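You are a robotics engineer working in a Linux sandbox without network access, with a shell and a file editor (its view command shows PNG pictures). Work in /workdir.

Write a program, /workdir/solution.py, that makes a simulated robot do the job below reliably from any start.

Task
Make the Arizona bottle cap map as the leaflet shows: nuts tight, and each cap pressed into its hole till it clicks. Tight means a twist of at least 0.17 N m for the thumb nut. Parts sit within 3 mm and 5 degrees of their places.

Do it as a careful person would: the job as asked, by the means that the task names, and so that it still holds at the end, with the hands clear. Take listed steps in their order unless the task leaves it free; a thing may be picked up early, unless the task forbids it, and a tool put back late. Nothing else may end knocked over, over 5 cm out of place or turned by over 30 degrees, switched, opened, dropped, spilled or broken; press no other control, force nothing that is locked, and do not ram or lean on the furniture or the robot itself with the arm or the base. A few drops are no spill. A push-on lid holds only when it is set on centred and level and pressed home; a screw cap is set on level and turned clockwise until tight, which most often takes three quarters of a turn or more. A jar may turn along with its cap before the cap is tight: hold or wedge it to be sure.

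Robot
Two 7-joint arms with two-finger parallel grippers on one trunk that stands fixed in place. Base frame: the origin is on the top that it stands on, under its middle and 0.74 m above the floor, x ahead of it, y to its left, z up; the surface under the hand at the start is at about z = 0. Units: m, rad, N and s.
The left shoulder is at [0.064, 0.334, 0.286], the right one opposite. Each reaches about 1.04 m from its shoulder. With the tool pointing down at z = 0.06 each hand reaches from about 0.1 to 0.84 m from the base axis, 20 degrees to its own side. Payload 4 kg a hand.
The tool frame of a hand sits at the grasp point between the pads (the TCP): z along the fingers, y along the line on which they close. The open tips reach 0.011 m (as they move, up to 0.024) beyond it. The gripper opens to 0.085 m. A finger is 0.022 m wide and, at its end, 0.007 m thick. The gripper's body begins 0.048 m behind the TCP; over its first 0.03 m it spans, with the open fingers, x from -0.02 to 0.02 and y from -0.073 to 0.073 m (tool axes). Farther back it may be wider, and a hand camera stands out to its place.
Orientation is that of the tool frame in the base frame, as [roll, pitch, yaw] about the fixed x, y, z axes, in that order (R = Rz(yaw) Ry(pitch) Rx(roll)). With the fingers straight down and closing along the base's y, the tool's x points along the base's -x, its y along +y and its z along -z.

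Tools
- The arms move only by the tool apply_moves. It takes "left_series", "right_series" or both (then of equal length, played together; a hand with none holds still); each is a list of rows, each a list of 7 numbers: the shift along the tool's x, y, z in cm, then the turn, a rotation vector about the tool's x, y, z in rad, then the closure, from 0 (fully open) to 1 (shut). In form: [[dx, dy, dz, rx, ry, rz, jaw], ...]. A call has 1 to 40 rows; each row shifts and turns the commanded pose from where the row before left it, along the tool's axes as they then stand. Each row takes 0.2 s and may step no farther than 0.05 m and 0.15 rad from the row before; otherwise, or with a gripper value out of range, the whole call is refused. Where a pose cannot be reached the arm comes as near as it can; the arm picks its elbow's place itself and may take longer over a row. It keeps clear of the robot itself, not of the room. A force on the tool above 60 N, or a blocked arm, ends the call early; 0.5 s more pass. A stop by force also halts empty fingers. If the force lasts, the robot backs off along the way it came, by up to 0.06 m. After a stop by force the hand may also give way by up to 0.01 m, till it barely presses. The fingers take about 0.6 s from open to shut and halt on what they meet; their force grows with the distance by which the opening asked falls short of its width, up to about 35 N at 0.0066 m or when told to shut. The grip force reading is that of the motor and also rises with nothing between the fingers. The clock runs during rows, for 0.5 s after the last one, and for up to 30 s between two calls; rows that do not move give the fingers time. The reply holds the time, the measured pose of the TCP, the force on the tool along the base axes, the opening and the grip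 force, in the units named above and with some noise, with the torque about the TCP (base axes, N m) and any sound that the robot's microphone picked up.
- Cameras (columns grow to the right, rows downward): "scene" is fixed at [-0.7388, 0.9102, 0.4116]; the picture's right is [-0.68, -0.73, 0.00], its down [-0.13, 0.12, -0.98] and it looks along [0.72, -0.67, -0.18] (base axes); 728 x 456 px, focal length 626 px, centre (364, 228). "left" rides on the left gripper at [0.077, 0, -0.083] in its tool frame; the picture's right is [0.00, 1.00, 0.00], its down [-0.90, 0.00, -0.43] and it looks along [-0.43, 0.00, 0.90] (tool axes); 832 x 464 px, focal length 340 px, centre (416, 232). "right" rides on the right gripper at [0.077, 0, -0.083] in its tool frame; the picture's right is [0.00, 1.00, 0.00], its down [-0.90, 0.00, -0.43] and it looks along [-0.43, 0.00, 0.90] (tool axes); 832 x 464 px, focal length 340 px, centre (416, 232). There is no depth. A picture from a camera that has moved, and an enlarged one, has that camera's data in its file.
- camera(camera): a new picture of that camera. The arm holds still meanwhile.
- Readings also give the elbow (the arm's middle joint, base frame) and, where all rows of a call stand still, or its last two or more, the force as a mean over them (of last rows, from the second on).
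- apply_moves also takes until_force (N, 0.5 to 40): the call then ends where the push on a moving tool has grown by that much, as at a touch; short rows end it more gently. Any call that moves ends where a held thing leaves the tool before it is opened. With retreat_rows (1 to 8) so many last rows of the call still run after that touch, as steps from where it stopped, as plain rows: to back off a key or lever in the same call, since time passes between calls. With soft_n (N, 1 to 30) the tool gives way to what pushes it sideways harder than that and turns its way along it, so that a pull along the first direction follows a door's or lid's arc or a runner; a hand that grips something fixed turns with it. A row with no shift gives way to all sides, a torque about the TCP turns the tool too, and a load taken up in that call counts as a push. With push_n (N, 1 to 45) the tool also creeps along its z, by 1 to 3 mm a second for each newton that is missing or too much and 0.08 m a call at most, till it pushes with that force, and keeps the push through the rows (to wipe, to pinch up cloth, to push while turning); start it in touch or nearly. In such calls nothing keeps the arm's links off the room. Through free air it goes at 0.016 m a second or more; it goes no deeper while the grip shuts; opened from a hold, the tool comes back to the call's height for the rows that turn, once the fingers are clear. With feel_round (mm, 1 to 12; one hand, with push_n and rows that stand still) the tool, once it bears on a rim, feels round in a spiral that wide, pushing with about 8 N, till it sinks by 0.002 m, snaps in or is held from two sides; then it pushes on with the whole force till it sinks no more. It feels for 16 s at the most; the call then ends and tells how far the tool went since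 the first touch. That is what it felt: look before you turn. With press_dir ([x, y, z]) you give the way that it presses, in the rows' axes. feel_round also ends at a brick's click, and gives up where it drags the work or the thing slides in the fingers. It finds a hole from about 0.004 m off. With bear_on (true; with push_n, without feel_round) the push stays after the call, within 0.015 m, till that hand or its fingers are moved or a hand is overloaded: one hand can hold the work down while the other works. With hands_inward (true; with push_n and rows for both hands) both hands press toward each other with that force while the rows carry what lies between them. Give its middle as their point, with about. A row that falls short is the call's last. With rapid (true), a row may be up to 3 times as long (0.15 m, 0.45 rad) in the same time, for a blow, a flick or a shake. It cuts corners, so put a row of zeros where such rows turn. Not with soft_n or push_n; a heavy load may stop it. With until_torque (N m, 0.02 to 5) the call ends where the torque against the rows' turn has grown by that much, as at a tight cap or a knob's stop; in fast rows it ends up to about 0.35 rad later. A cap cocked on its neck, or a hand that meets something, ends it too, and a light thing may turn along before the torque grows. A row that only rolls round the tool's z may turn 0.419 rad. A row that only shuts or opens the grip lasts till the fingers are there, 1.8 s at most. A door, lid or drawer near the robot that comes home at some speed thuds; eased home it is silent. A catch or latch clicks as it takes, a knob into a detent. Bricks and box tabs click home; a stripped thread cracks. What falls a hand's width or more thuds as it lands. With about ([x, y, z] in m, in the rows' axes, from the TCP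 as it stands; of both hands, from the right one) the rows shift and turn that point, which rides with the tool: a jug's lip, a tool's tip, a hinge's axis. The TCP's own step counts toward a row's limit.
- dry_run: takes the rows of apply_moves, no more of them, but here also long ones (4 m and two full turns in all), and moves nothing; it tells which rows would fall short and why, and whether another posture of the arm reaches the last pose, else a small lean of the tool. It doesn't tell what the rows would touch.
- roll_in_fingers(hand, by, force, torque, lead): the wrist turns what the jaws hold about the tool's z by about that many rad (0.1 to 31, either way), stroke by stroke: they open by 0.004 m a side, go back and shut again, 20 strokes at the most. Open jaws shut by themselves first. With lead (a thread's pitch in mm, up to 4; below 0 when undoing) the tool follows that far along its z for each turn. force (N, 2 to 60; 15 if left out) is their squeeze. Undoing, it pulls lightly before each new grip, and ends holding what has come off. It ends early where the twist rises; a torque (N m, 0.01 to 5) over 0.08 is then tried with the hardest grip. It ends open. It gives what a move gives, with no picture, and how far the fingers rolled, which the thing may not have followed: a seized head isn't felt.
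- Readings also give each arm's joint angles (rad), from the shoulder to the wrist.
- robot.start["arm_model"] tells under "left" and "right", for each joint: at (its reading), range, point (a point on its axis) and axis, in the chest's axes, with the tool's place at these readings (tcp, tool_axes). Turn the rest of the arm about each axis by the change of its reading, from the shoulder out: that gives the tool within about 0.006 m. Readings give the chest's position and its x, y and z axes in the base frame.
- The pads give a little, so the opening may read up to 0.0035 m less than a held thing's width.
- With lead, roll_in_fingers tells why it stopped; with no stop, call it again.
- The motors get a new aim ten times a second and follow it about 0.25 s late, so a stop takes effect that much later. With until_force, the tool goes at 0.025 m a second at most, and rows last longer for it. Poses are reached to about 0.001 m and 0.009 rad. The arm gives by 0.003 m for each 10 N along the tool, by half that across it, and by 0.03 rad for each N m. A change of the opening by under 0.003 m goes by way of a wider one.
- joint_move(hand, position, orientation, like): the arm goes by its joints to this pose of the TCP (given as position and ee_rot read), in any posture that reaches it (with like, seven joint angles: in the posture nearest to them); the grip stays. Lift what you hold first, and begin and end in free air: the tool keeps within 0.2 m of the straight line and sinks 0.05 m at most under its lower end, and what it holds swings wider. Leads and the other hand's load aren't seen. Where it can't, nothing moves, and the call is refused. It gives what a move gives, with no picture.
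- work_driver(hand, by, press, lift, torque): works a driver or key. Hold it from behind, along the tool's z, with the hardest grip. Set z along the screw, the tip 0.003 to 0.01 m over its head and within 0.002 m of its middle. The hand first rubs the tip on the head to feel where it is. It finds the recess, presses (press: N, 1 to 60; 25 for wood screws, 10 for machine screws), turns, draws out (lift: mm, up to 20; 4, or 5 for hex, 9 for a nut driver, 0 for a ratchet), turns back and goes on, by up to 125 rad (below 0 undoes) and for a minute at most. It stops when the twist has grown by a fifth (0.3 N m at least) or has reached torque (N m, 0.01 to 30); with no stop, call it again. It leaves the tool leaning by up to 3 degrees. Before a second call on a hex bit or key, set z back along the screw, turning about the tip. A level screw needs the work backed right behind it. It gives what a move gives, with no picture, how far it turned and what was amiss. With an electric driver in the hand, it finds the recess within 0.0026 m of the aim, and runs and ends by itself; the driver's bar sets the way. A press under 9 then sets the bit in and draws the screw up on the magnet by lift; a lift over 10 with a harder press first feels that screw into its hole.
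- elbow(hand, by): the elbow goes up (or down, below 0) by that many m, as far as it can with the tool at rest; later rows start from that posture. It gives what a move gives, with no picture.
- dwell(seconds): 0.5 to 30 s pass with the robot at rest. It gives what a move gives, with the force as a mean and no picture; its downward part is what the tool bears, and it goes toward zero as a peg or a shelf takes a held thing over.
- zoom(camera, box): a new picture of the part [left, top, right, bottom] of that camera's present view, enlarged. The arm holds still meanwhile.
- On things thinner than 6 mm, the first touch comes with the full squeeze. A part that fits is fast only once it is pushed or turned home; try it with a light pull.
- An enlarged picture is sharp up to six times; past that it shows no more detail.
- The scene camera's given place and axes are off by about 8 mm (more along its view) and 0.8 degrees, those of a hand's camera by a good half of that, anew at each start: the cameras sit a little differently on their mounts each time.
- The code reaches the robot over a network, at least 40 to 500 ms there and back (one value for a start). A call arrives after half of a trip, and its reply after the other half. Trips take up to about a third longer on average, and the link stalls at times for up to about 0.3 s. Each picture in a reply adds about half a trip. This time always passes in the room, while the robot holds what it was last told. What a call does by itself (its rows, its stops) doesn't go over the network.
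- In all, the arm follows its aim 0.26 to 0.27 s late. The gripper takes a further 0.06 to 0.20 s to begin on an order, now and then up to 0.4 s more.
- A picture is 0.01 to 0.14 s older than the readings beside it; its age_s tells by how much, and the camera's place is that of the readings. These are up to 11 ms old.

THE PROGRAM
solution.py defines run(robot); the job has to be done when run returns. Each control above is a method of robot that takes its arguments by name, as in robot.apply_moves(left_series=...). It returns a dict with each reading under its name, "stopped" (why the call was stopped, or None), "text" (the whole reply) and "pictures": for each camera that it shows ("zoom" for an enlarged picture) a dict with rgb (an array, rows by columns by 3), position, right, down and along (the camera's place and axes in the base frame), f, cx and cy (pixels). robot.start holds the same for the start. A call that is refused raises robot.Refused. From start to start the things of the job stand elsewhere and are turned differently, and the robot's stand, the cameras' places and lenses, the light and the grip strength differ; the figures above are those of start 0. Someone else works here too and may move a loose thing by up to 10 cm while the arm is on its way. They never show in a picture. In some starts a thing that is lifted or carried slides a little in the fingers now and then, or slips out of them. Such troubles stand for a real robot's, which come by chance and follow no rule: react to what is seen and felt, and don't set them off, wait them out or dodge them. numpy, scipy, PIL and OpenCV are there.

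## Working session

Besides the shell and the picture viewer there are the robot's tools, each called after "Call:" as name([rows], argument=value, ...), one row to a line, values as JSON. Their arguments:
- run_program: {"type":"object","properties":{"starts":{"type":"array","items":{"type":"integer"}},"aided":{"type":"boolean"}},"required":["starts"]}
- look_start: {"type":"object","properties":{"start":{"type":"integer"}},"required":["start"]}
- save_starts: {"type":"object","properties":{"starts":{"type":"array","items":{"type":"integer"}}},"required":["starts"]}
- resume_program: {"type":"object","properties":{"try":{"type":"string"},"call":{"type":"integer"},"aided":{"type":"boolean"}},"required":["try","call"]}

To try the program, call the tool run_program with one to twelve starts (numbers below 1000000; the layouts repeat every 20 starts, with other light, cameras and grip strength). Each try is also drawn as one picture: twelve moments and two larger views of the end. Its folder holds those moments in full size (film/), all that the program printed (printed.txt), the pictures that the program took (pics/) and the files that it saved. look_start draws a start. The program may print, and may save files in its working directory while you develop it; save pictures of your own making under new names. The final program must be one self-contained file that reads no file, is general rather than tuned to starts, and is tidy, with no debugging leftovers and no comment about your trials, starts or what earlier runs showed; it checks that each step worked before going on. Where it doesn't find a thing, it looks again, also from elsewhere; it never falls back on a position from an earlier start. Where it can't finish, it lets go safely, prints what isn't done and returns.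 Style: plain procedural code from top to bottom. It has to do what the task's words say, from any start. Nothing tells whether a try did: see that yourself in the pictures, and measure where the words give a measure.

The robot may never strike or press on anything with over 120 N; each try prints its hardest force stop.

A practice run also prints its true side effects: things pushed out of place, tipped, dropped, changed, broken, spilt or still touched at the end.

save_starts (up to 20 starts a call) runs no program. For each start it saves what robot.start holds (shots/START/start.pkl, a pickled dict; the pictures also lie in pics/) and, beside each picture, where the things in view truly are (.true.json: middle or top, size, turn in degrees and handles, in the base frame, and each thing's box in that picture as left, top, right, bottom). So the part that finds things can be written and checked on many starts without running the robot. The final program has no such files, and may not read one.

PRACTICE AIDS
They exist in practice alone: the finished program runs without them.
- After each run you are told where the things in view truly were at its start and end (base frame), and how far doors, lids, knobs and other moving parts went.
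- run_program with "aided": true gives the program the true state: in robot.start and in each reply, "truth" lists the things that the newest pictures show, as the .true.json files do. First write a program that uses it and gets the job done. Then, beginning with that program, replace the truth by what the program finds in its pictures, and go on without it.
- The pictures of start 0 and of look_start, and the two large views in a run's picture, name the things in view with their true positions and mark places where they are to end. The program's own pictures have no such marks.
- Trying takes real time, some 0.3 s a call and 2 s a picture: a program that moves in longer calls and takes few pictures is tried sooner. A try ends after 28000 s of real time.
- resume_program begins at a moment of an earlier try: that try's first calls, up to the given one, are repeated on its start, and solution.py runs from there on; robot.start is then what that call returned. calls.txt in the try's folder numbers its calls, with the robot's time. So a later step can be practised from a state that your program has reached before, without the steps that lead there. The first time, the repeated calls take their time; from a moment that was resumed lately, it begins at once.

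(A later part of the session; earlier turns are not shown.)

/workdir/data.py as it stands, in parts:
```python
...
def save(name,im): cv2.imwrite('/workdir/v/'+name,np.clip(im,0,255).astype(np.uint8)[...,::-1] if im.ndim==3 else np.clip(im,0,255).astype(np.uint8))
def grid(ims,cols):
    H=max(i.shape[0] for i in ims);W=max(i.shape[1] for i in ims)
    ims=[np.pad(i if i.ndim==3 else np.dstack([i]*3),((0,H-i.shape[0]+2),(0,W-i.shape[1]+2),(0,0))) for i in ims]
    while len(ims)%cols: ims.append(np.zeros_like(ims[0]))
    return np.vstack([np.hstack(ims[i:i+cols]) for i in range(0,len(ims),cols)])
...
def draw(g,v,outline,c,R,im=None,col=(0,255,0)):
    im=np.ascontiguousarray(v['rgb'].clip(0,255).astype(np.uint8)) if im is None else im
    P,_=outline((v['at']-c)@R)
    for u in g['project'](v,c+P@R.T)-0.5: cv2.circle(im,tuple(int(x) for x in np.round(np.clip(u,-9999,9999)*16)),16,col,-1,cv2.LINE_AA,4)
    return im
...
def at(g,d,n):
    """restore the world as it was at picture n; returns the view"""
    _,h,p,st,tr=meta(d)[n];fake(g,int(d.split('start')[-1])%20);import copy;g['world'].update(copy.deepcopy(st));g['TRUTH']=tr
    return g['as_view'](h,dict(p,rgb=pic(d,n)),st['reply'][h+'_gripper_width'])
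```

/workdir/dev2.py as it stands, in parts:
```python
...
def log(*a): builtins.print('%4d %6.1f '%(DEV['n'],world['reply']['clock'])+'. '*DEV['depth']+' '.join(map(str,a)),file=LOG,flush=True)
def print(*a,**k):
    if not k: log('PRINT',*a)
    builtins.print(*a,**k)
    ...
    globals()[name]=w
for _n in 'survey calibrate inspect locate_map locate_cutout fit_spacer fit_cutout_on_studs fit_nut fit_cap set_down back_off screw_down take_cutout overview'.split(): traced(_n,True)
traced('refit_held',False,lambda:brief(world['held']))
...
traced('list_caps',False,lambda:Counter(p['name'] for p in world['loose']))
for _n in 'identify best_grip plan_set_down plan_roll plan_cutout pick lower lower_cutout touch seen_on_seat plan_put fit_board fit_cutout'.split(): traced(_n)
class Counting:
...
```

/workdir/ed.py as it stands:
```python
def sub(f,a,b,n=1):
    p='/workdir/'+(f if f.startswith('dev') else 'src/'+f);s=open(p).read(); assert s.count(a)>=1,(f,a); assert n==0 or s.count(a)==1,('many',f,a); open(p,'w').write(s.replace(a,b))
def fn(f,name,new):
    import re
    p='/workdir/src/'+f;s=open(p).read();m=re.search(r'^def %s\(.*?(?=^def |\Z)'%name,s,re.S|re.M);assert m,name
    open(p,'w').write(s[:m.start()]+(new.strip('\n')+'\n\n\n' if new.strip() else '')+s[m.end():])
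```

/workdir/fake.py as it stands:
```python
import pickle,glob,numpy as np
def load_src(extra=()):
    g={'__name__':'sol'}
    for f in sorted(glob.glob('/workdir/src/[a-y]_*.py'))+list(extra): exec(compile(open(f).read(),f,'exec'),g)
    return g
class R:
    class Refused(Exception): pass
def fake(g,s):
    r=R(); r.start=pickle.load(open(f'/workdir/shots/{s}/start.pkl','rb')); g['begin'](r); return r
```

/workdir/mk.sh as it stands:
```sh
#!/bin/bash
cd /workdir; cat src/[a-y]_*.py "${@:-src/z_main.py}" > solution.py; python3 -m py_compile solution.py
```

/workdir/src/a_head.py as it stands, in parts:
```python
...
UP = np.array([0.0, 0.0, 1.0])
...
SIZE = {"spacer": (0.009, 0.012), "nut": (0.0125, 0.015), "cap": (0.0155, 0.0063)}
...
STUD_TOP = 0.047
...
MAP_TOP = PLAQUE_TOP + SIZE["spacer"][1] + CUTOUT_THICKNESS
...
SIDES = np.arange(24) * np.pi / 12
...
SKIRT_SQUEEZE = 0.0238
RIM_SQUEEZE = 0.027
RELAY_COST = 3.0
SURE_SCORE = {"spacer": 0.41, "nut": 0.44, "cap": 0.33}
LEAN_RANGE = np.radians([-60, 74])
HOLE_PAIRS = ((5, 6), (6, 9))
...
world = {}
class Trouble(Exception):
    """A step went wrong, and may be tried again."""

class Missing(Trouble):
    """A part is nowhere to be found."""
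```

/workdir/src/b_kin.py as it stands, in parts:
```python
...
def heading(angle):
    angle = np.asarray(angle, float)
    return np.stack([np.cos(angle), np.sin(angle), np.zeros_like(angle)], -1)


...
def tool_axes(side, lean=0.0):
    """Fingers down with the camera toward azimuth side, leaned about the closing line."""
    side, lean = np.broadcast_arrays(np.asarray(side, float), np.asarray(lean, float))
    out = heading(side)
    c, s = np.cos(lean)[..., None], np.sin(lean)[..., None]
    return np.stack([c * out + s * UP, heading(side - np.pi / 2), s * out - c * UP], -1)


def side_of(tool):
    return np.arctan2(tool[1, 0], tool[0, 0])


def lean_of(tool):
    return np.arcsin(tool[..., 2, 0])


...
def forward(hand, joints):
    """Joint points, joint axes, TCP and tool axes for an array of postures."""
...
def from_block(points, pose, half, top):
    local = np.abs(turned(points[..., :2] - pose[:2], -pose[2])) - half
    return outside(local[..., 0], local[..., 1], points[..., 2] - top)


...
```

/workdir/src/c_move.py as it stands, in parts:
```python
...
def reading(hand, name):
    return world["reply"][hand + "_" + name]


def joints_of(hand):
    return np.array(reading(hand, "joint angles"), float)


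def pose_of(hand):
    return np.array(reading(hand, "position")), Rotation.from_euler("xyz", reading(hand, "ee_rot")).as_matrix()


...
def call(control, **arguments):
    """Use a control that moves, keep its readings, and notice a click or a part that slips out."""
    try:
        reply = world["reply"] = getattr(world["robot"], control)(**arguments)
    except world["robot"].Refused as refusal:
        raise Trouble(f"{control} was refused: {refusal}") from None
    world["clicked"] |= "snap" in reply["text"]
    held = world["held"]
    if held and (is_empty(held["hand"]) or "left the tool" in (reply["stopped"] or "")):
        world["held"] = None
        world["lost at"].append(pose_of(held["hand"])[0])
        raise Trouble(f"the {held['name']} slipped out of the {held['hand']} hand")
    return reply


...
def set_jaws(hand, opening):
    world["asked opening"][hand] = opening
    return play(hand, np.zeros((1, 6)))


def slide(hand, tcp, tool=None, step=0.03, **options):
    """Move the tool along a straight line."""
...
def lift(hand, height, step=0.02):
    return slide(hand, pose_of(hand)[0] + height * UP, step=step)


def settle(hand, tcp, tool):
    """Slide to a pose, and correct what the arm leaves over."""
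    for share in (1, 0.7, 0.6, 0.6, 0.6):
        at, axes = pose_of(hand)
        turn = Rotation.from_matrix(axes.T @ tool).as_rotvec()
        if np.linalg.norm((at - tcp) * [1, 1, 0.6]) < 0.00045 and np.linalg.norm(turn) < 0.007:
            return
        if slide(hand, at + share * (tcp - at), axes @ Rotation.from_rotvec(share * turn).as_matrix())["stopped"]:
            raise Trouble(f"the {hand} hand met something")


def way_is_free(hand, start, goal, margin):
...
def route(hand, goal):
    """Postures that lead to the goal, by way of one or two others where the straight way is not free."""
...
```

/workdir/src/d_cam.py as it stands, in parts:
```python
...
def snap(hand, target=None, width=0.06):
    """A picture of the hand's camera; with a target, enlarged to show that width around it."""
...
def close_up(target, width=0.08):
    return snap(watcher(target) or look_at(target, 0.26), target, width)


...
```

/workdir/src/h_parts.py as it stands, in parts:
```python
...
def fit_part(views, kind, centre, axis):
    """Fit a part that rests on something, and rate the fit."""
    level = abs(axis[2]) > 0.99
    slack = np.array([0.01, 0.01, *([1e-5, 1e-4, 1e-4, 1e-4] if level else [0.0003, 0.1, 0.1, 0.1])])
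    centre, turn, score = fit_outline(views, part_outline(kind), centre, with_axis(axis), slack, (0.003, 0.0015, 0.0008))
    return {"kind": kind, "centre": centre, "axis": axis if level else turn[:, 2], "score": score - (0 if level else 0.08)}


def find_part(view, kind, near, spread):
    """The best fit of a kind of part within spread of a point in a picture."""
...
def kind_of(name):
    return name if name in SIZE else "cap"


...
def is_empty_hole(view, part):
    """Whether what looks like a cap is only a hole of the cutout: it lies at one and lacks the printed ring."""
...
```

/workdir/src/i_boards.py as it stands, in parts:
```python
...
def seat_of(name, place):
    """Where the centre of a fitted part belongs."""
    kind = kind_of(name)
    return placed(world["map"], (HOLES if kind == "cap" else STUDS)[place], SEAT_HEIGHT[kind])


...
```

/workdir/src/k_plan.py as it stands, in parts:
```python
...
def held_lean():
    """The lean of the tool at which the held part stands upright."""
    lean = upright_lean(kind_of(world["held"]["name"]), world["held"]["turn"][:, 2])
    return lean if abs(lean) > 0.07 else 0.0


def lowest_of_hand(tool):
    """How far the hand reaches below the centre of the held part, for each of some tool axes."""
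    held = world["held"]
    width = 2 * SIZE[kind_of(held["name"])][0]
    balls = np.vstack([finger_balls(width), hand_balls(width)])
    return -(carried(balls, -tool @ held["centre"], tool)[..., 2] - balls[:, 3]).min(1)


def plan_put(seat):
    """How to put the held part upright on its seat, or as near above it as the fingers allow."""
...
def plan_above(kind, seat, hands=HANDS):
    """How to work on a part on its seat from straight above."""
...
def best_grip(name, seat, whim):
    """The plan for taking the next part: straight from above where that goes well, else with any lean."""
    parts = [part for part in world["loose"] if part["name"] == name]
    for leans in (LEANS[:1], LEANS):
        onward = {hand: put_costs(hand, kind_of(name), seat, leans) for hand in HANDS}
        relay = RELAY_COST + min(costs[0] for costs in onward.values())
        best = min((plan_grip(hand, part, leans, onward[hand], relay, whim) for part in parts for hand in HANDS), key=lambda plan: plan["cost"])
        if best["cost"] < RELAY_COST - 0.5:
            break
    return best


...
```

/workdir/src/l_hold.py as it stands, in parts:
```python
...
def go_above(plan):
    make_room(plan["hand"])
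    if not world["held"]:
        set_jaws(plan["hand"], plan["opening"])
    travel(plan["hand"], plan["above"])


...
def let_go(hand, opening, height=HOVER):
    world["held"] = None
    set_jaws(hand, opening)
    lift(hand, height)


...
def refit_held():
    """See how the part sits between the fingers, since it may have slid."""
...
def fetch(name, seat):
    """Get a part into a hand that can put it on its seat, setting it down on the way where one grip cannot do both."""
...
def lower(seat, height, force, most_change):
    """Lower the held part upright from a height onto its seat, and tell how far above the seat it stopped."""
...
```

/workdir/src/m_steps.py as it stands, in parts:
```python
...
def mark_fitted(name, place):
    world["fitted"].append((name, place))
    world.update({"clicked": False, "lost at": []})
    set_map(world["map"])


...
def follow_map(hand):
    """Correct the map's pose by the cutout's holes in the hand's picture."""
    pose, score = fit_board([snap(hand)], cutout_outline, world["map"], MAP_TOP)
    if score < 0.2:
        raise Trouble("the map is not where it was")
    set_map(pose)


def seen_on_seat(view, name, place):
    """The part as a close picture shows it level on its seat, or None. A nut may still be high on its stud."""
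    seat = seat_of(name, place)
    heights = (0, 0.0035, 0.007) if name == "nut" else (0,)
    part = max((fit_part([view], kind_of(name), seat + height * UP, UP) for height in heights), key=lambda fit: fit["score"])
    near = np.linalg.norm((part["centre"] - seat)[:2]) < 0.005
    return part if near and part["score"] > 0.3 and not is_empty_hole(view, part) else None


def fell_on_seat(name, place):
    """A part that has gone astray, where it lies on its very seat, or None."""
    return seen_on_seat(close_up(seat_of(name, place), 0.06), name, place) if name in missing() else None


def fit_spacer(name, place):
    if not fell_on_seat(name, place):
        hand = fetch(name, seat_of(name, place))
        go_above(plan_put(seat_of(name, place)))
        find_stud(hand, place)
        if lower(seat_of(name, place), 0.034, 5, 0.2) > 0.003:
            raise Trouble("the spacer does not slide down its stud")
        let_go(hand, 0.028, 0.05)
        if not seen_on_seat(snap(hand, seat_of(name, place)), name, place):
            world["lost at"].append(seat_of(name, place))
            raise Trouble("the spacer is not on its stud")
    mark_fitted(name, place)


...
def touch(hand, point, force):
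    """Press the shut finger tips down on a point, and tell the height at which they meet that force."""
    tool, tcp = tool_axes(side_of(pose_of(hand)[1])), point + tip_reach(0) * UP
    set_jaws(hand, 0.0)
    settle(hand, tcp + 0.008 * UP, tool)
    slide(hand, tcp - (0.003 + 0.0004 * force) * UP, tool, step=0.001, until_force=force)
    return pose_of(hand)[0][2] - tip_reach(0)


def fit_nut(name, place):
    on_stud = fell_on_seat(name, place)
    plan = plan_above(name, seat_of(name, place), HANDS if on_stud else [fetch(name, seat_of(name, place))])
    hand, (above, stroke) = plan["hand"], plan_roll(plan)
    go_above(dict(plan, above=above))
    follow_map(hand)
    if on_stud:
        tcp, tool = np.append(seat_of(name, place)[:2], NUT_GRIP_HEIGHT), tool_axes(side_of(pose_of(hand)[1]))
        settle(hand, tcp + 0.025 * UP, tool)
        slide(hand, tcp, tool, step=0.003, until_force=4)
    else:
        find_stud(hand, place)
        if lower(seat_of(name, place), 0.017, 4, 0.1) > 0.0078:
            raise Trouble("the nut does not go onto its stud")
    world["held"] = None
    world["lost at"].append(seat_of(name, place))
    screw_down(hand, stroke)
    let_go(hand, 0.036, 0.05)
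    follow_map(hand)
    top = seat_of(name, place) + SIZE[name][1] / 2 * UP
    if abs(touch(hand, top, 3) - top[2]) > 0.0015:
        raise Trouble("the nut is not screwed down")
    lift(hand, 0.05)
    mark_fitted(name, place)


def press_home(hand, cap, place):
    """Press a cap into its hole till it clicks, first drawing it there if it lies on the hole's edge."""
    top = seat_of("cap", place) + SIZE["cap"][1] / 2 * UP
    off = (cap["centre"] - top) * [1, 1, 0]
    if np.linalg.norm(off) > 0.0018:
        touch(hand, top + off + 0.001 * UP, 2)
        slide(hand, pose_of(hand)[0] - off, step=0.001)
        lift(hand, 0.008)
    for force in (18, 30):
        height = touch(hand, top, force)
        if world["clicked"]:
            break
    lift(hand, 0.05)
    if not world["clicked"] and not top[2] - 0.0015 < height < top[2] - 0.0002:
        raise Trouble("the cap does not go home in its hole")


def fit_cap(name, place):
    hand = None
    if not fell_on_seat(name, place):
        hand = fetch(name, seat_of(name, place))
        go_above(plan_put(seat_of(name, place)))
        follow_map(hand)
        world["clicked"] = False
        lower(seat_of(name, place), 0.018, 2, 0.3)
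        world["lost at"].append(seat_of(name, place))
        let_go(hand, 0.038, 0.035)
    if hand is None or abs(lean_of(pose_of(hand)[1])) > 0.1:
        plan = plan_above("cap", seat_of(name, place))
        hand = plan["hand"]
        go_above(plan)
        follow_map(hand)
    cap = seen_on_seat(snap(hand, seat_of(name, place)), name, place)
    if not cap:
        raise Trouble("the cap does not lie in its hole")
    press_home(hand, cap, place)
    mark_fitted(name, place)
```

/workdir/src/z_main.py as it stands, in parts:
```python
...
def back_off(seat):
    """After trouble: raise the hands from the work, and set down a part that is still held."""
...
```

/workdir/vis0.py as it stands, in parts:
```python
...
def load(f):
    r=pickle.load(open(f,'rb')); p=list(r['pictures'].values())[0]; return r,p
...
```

```bash
cd /workdir && cat > t25.py <<'E'
from data import *
import time
g=load_src();W=g['world'];UP=g['UP'];ims=[]
for d,n,name,k in [('031_start12',613,'red',2),('031_start12',646,'yellow',0),('031_start12',650,'yellow',0),('031_start12',651,'yellow',0),('031_start12',675,'yellow',0),('031_start0',531,'red',5),('031_start0',535,'red',5),('031_start0',539,'red',5),('031_start0',546,'red',5),('031_start0',560,'red',5)]:
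    v=at(g,d,n);seat=g['seat_of'](name,k);t=time.time()
    fits=[g['fit_part']([v],'cap',seat,UP)]+[g['fit_part']([v],'cap',seat+.0015*UP-.002*o,g['unit'](UP+.15*o)) for o in g['heading'](g['SIDES'][::6])]+[g['find_part'](v,'cap',seat+.002*UP,.024)]
    print(d,n,'%.1fs'%(time.time()-t))
    for p in fits: print('   ',((p['centre']-seat)*1000).round(1),p['axis'].round(2),round(p['score'],2),g['is_empty_hole'](v,p))
    p=max(fits,key=lambda p:p['score'])
    ims.append(cv2.resize(draw(g,v,g['part_outline']('cap'),p['centre'],g['with_axis'](p['axis'])),None,fx=.45,fy=.45,interpolation=cv2.INTER_AREA))
save('a.png',grid(ims,4))
E
python3 t25.py
```

```text
031_start12 613 0.1s
    [-0.5 -0.2 -0. ] [0. 0. 1.] 0.63 False
    [-0.6 -0.8  1.5] [0.11 0.05 0.99] 0.44 False
    [ 0.  -0.9  1.4] [-0.    0.05  1.  ] 0.5 False
    [ 0.2 -0.6  1.4] [-0.05 -0.01  1.  ] 0.48 False
    [ 0.2 -0.3  1.5] [-0.06 -0.07  1.  ] 0.44 False
    [ 0.2 -1.1  2.1] [0. 0. 1.] 0.49 False
031_start12 646 0.1s
    [ 0.8  0.8 -0. ] [0. 0. 1.] 0.18 True
    [-1.8  0.5  1.5] [0.08 0.02 1.  ] 0.09 True
    [ 1.1 -1.4  1.5] [0.04 0.08 1.  ] 0.07 True
    [1.3 1.1 1.5] [-0.17  0.02  0.98] 0.16 True
    [1.3 2.2 1.5] [-0.06 -0.23  0.97] 0.1 True
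    [-11.5 -10.9   2.1] [0. 0. 1.] 0.52 False
031_start12 650 0.1s
    [-1.  -1.4  0. ] [0. 0. 1.] 0.17 True
    [-0.9  0.5  1.5] [ 0.2  -0.01  0.98] 0.11 True
    [-0.1 -1.3  1.5] [0.05 0.17 0.98] 0.12 True
    [2.1 0.7 1.5] [-0.05  0.04  1.  ] 0.16 True
    [0.  3.9 1.5] [ 0.03 -0.1   0.99] 0.2 True
    [-10.9 -10.9   2.1] [0. 0. 1.] 0.46 False
031_start12 651 0.2s
    [-0.7 -1.8  0. ] [0. 0. 1.] 0.15 True
    [-0.7  1.3  1.5] [ 0.24 -0.07  0.97] 0.08 True
    [ 0.4 -1.8  1.5] [0.02 0.14 0.99] 0.07 True
    [2.2 0.7 1.5] [-0.05  0.03  1.  ] 0.11 True
    [0.1 4.  1.5] [ 0.01 -0.13  0.99] 0.16 True
    [-10.7 -10.6   2.1] [0. 0. 1.] 0.37 False
031_start12 675 0.1s
    [-0.1  0.4  0. ] [0. 0. 1.] 0.36 False
    [-1.6 -0.2  1.5] [0.12 0.08 0.99] 0.19 False
    [ 0.6 -0.8  1.5] [0.06 0.23 0.97] 0.2 False
    [0.9 0.4 1.5] [-0.1   0.09  0.99] 0.28 True
    [0.  1.3 1.5] [ 0.07 -0.08  0.99] 0.3 False
    [1.7 2.6 7.9] [0.25 0.03 0.97] 0.41 False
031_start0 531 0.1s
    [-0.2  0.3  0. ] [0. 0. 1.] 0.28 True
    [-2.4 -1.3  1.4] [0.16 0.07 0.98] 0.49 False
    [ 0.6 -1.8  1.5] [-0.08  0.11  0.99] 0.21 True
    [ 0.7 -1.1  1.5] [-0.1   0.01  1.  ] 0.2 True
    [-0.2  0.3  1.5] [-0.04 -0.01  1.  ] 0.2 True
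    [-2.6 -2.1  2.1] [0. 0. 1.] 0.43 False
031_start0 535 0.1s
    [-1.3  0.4 -0. ] [0. 0. 1.] 0.38 False
    [-2.7 -1.2  1.5] [0.15 0.06 0.99] 0.51 False
    [-0.2 -2.2  1.5] [-0.08  0.15  0.98] 0.25 True
    [ 0.2 -1.4  1.5] [-0.12  0.08  0.99] 0.21 True
    [-1.9 -0.1  1.5] [ 0.05 -0.06  1.  ] 0.31 False
    [-3.1 -2.   2.1] [0. 0. 1.] 0.4 False
031_start0 539 0.1s
    [-0.4  0.8  0. ] [0. 0. 1.] 0.25 True
    [-2.7 -1.2  1.5] [0.15 0.09 0.99] 0.48 False
    [ 0.3 -1.   1.5] [-0.09  0.05  0.99] 0.18 True
    [ 0.7 -0.5  1.5] [-0.05 -0.05  1.  ] 0.2 True
    [-0.5  0.5  1.5] [-0.02 -0.13  0.99] 0.2 True
    [-2.8 -1.8  2.1] [0. 0. 1.] 0.43 False
031_start0 546 0.1s
    [-0.4  0.4 -0. ] [0. 0. 1.] 0.26 True
    [-2.6 -1.1  1.5] [0.15 0.08 0.99] 0.48 False
    [ 0.7 -1.1  1.5] [-0.02  0.03  1.  ] 0.2 True
    [ 0.9 -0.3  1.5] [-0.02 -0.04  1.  ] 0.19 True
    [-0.6  0.8  1.5] [-0.01 -0.1   0.99] 0.18 True
    [-2.8 -1.7  2.1] [0. 0. 1.] 0.44 False
031_start0 560 0.1s
    [-1.2  0.1  0. ] [0. 0. 1.] 0.3 False
    [-2.6 -1.   1.5] [0.14 0.08 0.99] 0.48 False
    [-0.4 -0.7  1.6] [-0.16  0.05  0.99] 0.23 True
    [ 0.8 -0.3  1.5] [-0.04 -0.05  1.  ] 0.21 True
    [-0.3  0.7  1.5] [-0.05 -0.14  0.99] 0.18 True
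    [-2.7 -1.6  2.1] [0. 0. 1.] 0.44 False
```

View /workdir/v/a.png

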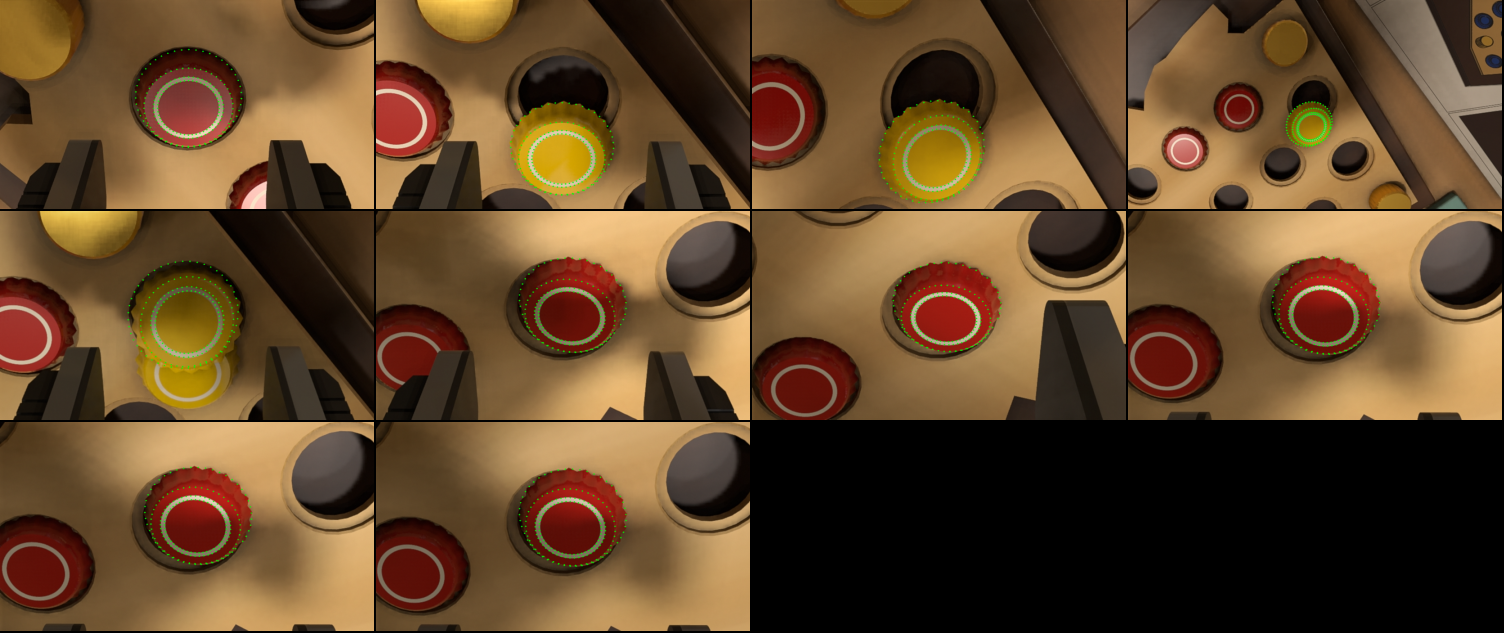

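```bash
cd /workdir && cat > /tmp/e.py <<'E'
from ed import *
sub('a_head.py','''class Missing(Trouble):''','''class Refusal(Trouble):
    """The robot would not carry out a call."""


class Missing(Trouble):''')
sub('c_move.py','raise Trouble(f"{control} was refused','raise Refusal(f"{control} was refused')
fn('c_move.py','settle','''
def settle(hand, tcp, tool):
    """Slide to a pose, and correct what the arm leaves over."""
    for share in (1, 0.6, *[0.5] * 7):
        at, axes = pose_of(hand)
        turn = Rotation.from_matrix(axes.T @ tool).as_rotvec()
        if np.linalg.norm((at - tcp)[:2]) < 0.00055 and abs(at[2] - tcp[2]) < 0.0007 and np.linalg.norm(turn) < 0.009:
            return
        if slide(hand, at + share * (tcp - at), axes @ Rotation.from_rotvec(share * turn).as_matrix())["stopped"]:
            raise Trouble(f"the {hand} hand met something")
''')
fn('c_move.py','travel','''
def swing(hand, posture, splits=3):
    """Go straight to a posture by the joints; where the robot refuses that, by way of the posture halfway."""
    _, _, tcp, tool = forward(hand, posture)
    try:
        reply = call("joint_move", hand=hand, position=tcp[0].tolist(), like=posture.tolist(),
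                     orientation=Rotation.from_matrix(tool[0]).as_euler("xyz").tolist())
    except Refusal:
        if not splits:
            raise
        swing(hand, (joints_of(hand) + posture) / 2, splits - 1)
        return swing(hand, posture, splits - 1)
    if reply["stopped"] or np.linalg.norm(pose_of(hand)[0] - tcp[0]) > 0.02:
        raise Trouble(f"the {hand} arm was stopped on its way: {reply['stopped']}")


def travel(hand, goal):
    """Go to a posture, clear of everything known."""
    for posture in route(hand, goal):
        swing(hand, posture)
''')
fn('l_hold.py','lower','''
def poise(seat, height, most_change):
    """Hold the part upright at a height above its seat, and give the tool pose that puts it on the seat."""
    held = world["held"]
    hand, (_, tool) = held["hand"], pose_of(held["hand"])
    settle(hand, seat + height * UP - tool @ held["centre"], tool)
    refit_held()
    if abs(held_lean() - lean_of(tool)) > most_change:
        raise Trouble(f"the {held['name']} part sits aslant in the fingers")
    tool = tool_axes(side_of(tool), held_lean())
    return seat - tool @ held["centre"], tool


def lower_on_stud(seat, most_change, most_short):
    """Lower the held part over a stud to within most_short of its seat, trying a little to each side where it stops sooner."""
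    hand, name = world["held"]["hand"], world["held"]["name"]
    entry = STUD_TOP + SIZE[name][1] / 2 + 0.0025 - seat[2]
    tcp, tool = poise(seat, entry + 0.0055, most_change)
    for shift in (0 * UP, 0 * UP, *0.0011 * heading(SIDES[::6])):
        settle(hand, tcp + shift + entry * UP, tool)
        slide(hand, tcp + shift - 0.003 * UP, tool, step=0.001, until_force=4)
        if pose_of(hand)[0][2] - tcp[2] < most_short:
            return
        lift(hand, tcp[2] + entry - pose_of(hand)[0][2])
    raise Trouble(f"the {name} does not go onto its stud")


def lower_to_hole(seat):
    """Bring the held cap as low over its hole as the fingers allow."""
    hand = world["held"]["hand"]
    tcp, tool = poise(seat, 0.018, 0.3)
    tcp[2] += max(0.003, MAP_TOP + 0.0008 + lowest_of_hand(tool[None])[0] - seat[2])
    slide(hand, tcp, tool, step=0.002, until_force=2)
    if pose_of(hand)[0][2] > tcp[2] + 0.002:
        raise Trouble("something lies in the cap's way")
    settle(hand, tcp, tool)
''')
sub('m_steps.py','''        if lower(seat_of(name, place), 0.034, 5, 0.2) > 0.003:
            raise Trouble("the spacer does not slide down its stud")
''','''        lower_on_stud(seat_of(name, place), 0.2, 0.003)
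''')
sub('m_steps.py','''        if lower(seat_of(name, place), 0.017, 4, 0.1) > 0.0078:
            raise Trouble("the nut does not go onto its stud")
''','''        lower_on_stud(seat_of(name, place), 0.1, 0.0078)
''')
fn('m_steps.py','seen_on_seat','''
def seen_on_seat(view, name, place):
    """The part as a close picture shows it upright at its seat, or None. A nut may be high on its stud, a cap beside its hole."""
    seat, kind = seat_of(name, place), kind_of(name)
    fits = [fit_part([view], kind, seat + height * UP, UP) for height in ((0, 0.0035, 0.007) if kind == "nut" else (0,))]
    if kind == "cap":
        fits.append(find_part(view, kind, seat + 0.002 * UP, DRAW_REACH))
    part = max((fit for fit in fits if not is_empty_hole(view, fit)), key=lambda fit: fit["score"], default=None)
    reach = DRAW_REACH if kind == "cap" else 0.005
    if part and part["score"] > 0.3 and part["axis"][2] > 0.9 and np.linalg.norm((part["centre"] - seat)[:2]) < reach:
        return part
    return None
''')
sub('m_steps.py','close_up(seat_of(name, place), 0.06), name','close_up(seat_of(name, place), 0.075), name')
sub('m_steps.py','"""A part that has gone astray, where it lies on its very seat, or None."""','"""A part that has gone astray, where it lies at its very seat, or None."""')
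sub('m_steps.py','settle(hand, tcp + 0.008 * UP, tool)\n    slide(hand, tcp - (0.003','settle(hand, tcp + 0.008 * UP, tool)\n    slide(hand, tcp - (0.003')
fn('m_steps.py','press_home','''
def draw_into_hole(hand, name, place):
    """See that a cap lies in its hole; one that lies beside it is drawn there under the finger tips."""
    seat = seat_of(name, place)
    for tries in range(5):
        cap = seen_on_seat(snap(hand, seat, 0.075), name, place)
        if not cap:
            break
        way = (seat - cap["centre"]) * [1, 1, 0]
        if np.linalg.norm(way) < 0.0022 + 0.0006 * tries:
            return
        touch(hand, cap["centre"] + SIZE["cap"][1] / 2 * UP, 2)
        slide(hand, pose_of(hand)[0] + way, step=0.0015, push_n=3)
        lift(hand, 0.04)
        set_jaws(hand, CAP_RELEASE)
    raise Trouble("the cap does not lie in its hole")


def press_home(hand, place):
    """Press a cap into its hole till it clicks."""
    top = seat_of("cap", place) + SIZE["cap"][1] / 2 * UP
    for force in (18, 30):
        height = touch(hand, top, force)
        if world["clicked"]:
            break
    lift(hand, 0.05)
    if not world["clicked"] and not top[2] - 0.0015 < height < top[2] - 0.0002:
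        raise Trouble("the cap does not go home in its hole")
''')
fn('m_steps.py','fit_cap','''
def fit_cap(name, place):
    hand = None
    if not fell_on_seat(name, place):
        hand = fetch(name, seat_of(name, place))
        go_above(plan_put(seat_of(name, place)))
        follow_map(hand)
        lower_to_hole(seat_of(name, place))
        world["clicked"] = False
        let_go(hand, CAP_RELEASE, 0.035)
    world["lost at"].append(seat_of(name, place))
    if hand is None or abs(lean_of(pose_of(hand)[1])) > 0.1:
        plan = plan_above("cap", seat_of(name, place))
        hand = plan["hand"]
        go_above(plan)
        follow_map(hand)
    draw_into_hole(hand, name, place)
    press_home(hand, place)
    mark_fitted(name, place)
''')
sub('a_head.py','RIM_SQUEEZE = 0.027\n','RIM_SQUEEZE = 0.027\nCAP_RELEASE = 0.038\nDRAW_REACH = 0.024\n')
sub('k_plan.py','''    """The plan for taking the next part: straight from above where that goes well, else with any lean."""
    parts = [part for part in world["loose"] if part["name"] == name]
''','''    """The plan for taking the next part: straight from above where that goes well, else with any lean.

    A part that has strayed onto the plaque comes first, since it is in the way there."""
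    parts = [part for part in world["loose"] if part["name"] == name]
    parts = [part for part in parts if from_block(part["centre"] * [1, 1, 0], *world["blocks"]["plaque"]) < 0] or parts
''')
sub('dev2.py','pick lower lower_cutout','pick poise lower_cutout')
sub('dev2.py',"take_cutout overview'","take_cutout overview lower_on_stud lower_to_hole draw_into_hole'")
E
PYTHONPATH=. python3 /tmp/e.py && ./mk.sh && python3 und.py; cat t22.py
```

```text
unused ['run']
from data import *
import re,time
g=load_src();W=g['world'];UP=g['UP']
d='026_start3';M=meta(d);ns=sorted(M)
n=[n for n in ns if len(M[n][3]['fitted'])==7][0]
def tryplan(name,xy,axis,place=2):
    at(g,d,n);W['random']=np.random.default_rng(0);W['held']=None;t=time.time();kind=g['kind_of'](name);axis=np.array(axis,float)
    c=np.array([*xy,0.]);c[2]=g['support'](c)+g['half_height'](kind,axis)
    W['loose']=[p for p in W['loose'] if p['name']!=name]+[dict(name=name,kind=kind,centre=c,axis=axis)]
    seat=g['seat_of'](name,place);p=g['best_grip'](name,seat,0);part=p['part'];hand=p['hand']
    print(name,c,axis,hand,round(p['cost'],2),'direct' if p['direct'] else '','skirt' if p['skirt'] else '','lean',np.degrees(g['lean_of'](p['tool'])).round(),round(time.time()-t,1),end=' | ')
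    if np.isinf(p['cost']): print(); return
    c=(part['centre']-p['tcp'])@p['tool'];T=p['tool'].T@g['with_axis'](part['axis'])
    W['held']=dict(hand=hand,name=name,centre=c,turn=T,balls=[(*c,.017)]);g['forget'](part)
    if p['direct']: q=g['plan_put'](seat);print('put',round(q['cost'],2),q['tcp'])
    else:
        q=g['plan_set_down'](seat);print('down',round(q['cost'],2),(q['tcp']+q['tool']@c),'lean',np.degrees(g['lean_of'](q['tool'])).round(),'tilt',np.degrees(np.arccos((q['tool']@T)[2,2])).round(),round(time.time()-t,1))
at(g,d,n);print({k:v[0] for k,v in W['blocks'].items()},W['leaflet'])
for xy in ((.3,-.05),(.18,0.),(.42,-.06),(.33,.1),(.3,-.22),(.17,.2),(.25,.3)):
    tryplan('white',xy,(0,0,-1))
    tryplan('white',xy,(0,0,1))
tryplan('nut',(.3,-.05),(0,0,-1));tryplan('nut',(.3,-.05),(1,0,0));tryplan('nut',(.3,-.05),(0,1,0))
```

```bash
cd /workdir && for d in runs/02[5-9]_* runs/031_*; do [ -f $d/log.txt ] && echo "$d carries $(grep -c '= pick.*True' $d/log.txt) slips $(grep -c 'left the tool\|PRINT.*slipped' $d/log.txt)"; done; grep -h 'left the tool\|PRINT.*slipped' runs/026_*/log.txt runs/031_*/log.txt | cut -c1-200 | head -12; cat e15.py | head -30
```

```text
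runs/025_start0 carries 0 slips 0
runs/026_start12 carries 3 slips 0
runs/026_start17 carries 3 slips 0
runs/026_start3 carries 9 slips 35
runs/026_start5 carries 4 slips 2
runs/027_start0 carries 1 slips 0
runs/027_start1 carries 1 slips 0
runs/027_start2 carries 1 slips 0
runs/027_start3 carries 1 slips 0
runs/028_start0 carries 1 slips 25
runs/028_start1 carries 1 slips 22
runs/028_start2 carries 1 slips 23
runs/028_start3 carries 2 slips 28
runs/029_start0 carries 1 slips 8
runs/029_start1 carries 1 slips 61
runs/029_start2 carries 1 slips 70
runs/029_start6 carries 1 slips 14
runs/031_start0 carries 20 slips 0
runs/031_start12 carries 13 slips 0
runs/031_start17 carries 3 slips 0
runs/031_start5 carries 4 slips 10
 545  975.5 .   ! l z 0.1236 F [-1.0, 1.0, -0.5] Mz 0.03 w 0.0264 g 0.0 stopped (left hand): the held thing left the tool; the commanded pose is now the measured one 
 545  978.4 PRINT yellow 1: the yellow slipped out of the left hand
 597 1033.0 .   ! l z 0.0705 F [-0.6, 0.0, 0.6] Mz 0.02 w 0.0233 g 0.1 stopped in row 4 (left hand): the held thing left the tool; the commanded pose is now the measured one 
 610 1047.6 .   ! l z 0.0676 F [-0.4, 0.2, 0.2] Mz 0.0 w 0.0231 g 0.1 stopped in row 3 (left hand): the held thing left the tool; the commanded pose is now the measured one 
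 623 1062.4 .   ! l z 0.0695 F [0.0, 0.1, 0.4] Mz 0.02 w 0.0231 g 0.2 stopped in row 4 (left hand): the held thing left the tool; the commanded pose is now the measured one 
 639 1079.6 .   ! l z 0.0673 F [-0.3, 0.0, 0.0] Mz -0.03 w 0.0234 g 0.1 stopped in row 3 (left hand): the held thing left the tool; the commanded pose is now the measured one 
 667 1109.9 .   ! l z 0.0697 F [0.7, 0.0, 0.4] Mz 0.0 w 0.0236 g 0.1 stopped in row 4 (left hand): the held thing left the tool; the commanded pose is now the measured one 
 683 1127.1 .   ! l z 0.0694 F [0.1, 0.0, -0.8] Mz 0.02 w 0.0235 g 0.0 stopped in row 4 (left hand): the held thing left the tool; the commanded pose is now the measured one 
 696 1142.1 .   ! l z 0.069 F [0.7, 0.4, 0.5] Mz -0.01 w 0.0231 g 0.1 stopped in row 4 (left hand): the held thing left the tool; the commanded pose is now the measured one 
 727 1175.3 .   ! l z 0.0685 F [0.3, 0.3, -0.7] Mz -0.01 w 0.0236 g 0.0 stopped in row 3 (left hand): the held thing left the tool; the commanded pose is now the measured one 
 857 1318.2 .   ! l z 0.0666 F [-0.2, -0.1, -0.5] Mz -0.01 w 0.0234 g 0.1 stopped in row 1 (left hand): the held thing left the tool; the commanded pose is now the measured one 
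 887 1351.1 .   ! l z 0.0669 F [0.2, 0.3, 0.8] Mz 0.02 w 0.0231 g 0.1 stopped in row 1 (left hand): the held thing left the tool; the commanded pose is now the measured one 
import numpy as np
def run(robot):
    H=HAND
    def yaw():
        r=robot.camera(camera=H)
        T=[t for t in r['truth'] if 'nut' in t['name'] and t['centre'][2]>.04]; P=[t for t in r['truth'] if 'plaque' in t['name']]
        return [t['yaw'] for t in T+P]
    def mv(rows,**k): return robot.apply_moves(**{H+'_series':rows},**k)
    def show(tag,r,pic=True): print(tag,'wr %.3f'%r[H+'_ee_rot'][2],'Mz',r[H+'_moment'][2],'Fz',r[H+'_contact_force'][2],(r['stopped'] or '')[11:17],yaw() if pic else '')
    O=1-.034/.085
    def back(r):
        d=(W0-r[H+'_ee_rot'][2]+np.pi)%(2*np.pi)-np.pi
        return mv([[0,0,0,0,0,-d/4,O]]*4)
    r=mv([[0]*6+[O]]*2);W0=r[H+'_ee_rot'][2];show('open',r)
    r=mv([[0,0,0,0,0,.4,O]]*2);W0=r[H+'_ee_rot'][2]
    def loosen(a):
        mv([[0]*6+[1]]);r=mv([[0,0,0,0,0,-a/20,1]]*20);mv([[0]*6+[O]]);show('loosened',back(r))
    loosen(.9)
    for tq in (.04,.07,.1,.13,.16,.19,.22,.25,.28,.32,.36):
        r0=mv([[0]*6+[1]]);r=mv([[0,0,0,0,0,.02,1]]*40,until_torque=tq);show('ut %.2f base %.2f'%(tq,r0[H+'_moment'][2]),r,False)
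        r=mv([[0]*6+[O]]);show('    ',back(r))
        if r0[H+'_grasp_force']<25 and tq>.27: break
    if PRESS:
        J=1-.013/.085
        for F in (25,44):
            loosen(1.1)
            mv([[0,0,-2,0,0,0,O]]);mv([[0]*6+[J]]);r=mv([[0,0,.1,0,0,0,J]]*14,until_force=5);print('z',r[H+'_position'])
            r=mv([[0]*6+[J]]*8,push_n=F,bear_on=True);show('pushed',r,False)
            for tq in (.1,.16,.22,.28,.34):
                r=mv([[0]*6+[J]]*4+[[0,0,0,0,0,.02,J]]*30,push_n=F,until_torque=tq);show('press %d ut %.2f'%(F,tq),r)
```

```bash
cd /workdir && cat > dev3.py <<'E'

# ======== fault injection (dev only)
DEV.update(cap=1750,p=.5)
_travel,_let_go,_attempt,_survey=travel,let_go,attempt,survey
def travel(hand,goal):
    h=world['held'];R=DEV['R']
    if h and h['hand']==hand and DEV['armed'] and h['name'] not in DEV['spare']:
        DEV['armed']=False
        if R.random()<DEV['p']:
            at,tool=pose_of(hand);to=forward(hand,goal)[2][0];to[2]=max(to[2],at[2]);f=R.uniform(.05,1.)
            n=int(np.linalg.norm(to-at)*f/.035)+1;d=100*tool.T@(to-at)*f/n;c=float(np.clip(1-world['asked opening'][hand]/FULL_OPEN,0,1))
            o=float(np.clip(1-(reading(hand,'gripper_width')+.007)/FULL_OPEN,0,1))
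            log('INJECT drop',h['name'],at+(to-at)*f)
            if h['name']=='cutout': DEV['spare'].add('cutout')
            call('apply_moves',**{hand+'_series':[[*d,0,0,0,o if i>=n-2 else c] for i in range(n)]+[[0]*6+[o]]*2+[[0]*6+[c]]*3})
    return _travel(hand,goal)
def let_go(hand,opening,height=HOVER):
    R=DEV['R']
    if opening==CAP_RELEASE and world['held'] and R.random()<.25:
        d=R.uniform(.003,.016)*heading(R.uniform(0,6.28));log('INJECT offset',d);lift(hand,.003);slide(hand,pose_of(hand)[0]+d,until_force=3)
    return _let_go(hand,opening,height)
_hold=hold
def hold(hand,name,*a):
    DEV['armed']=name=='cutout' or DEV.setdefault('drops',Counter())[DEV['label']]<2
    DEV.setdefault('drops',Counter())[DEV['label']]+=1
    return _hold(hand,name,*a)
def survey():
    _survey()
    seed=int(abs(world['robot'].start['left_position'][0])*1e4)+SEED;DEV['R']=np.random.default_rng(seed);DEV['armed']=False;DEV['spare']=set()
    DEV['mode']=MODE(seed);log('MODE',DEV['mode'])
    if DEV['mode']=='caps':
        STEPS[:]=[s for s in STEPS if s[0]!='nut'];DEV['spare']={'spacer','cutout'}
    else: DEV['p']=.65
def attempt(label,step,*a,**k):
    DEV['label']=label
    if not a: return _attempt(label,step,*a,**k)
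    try: return _attempt(label,step,*a,**dict(k,tries=5))
    except Trouble as t:
        log('GIVEUP',label,t)
        if a[0]=='cutout': raise
        STEPS.remove(a);back_off(seat_of(*a))
SEED=0
MODE=lambda s:('caps','all')[s%2]
E
./mk.sh src/z_main.py dev2.py dev3.py && python3 - <<'E'
import pickle
for s in range(20):
    r=pickle.load(open(f'/workdir/shots/{s}/start.pkl','rb'));print(s,('caps','all')[int(abs(r['left_position'][0])*1e4)%2],end='; ')
E
```

```text
0 caps; 1 caps; 2 caps; 3 all; 4 caps; 5 caps; 6 caps; 7 all; 8 all; 9 all; 10 caps; 11 all; 12 all; 13 all; 14 caps; 15 caps; 16 all; 17 all; 18 caps; 19 all; 
```

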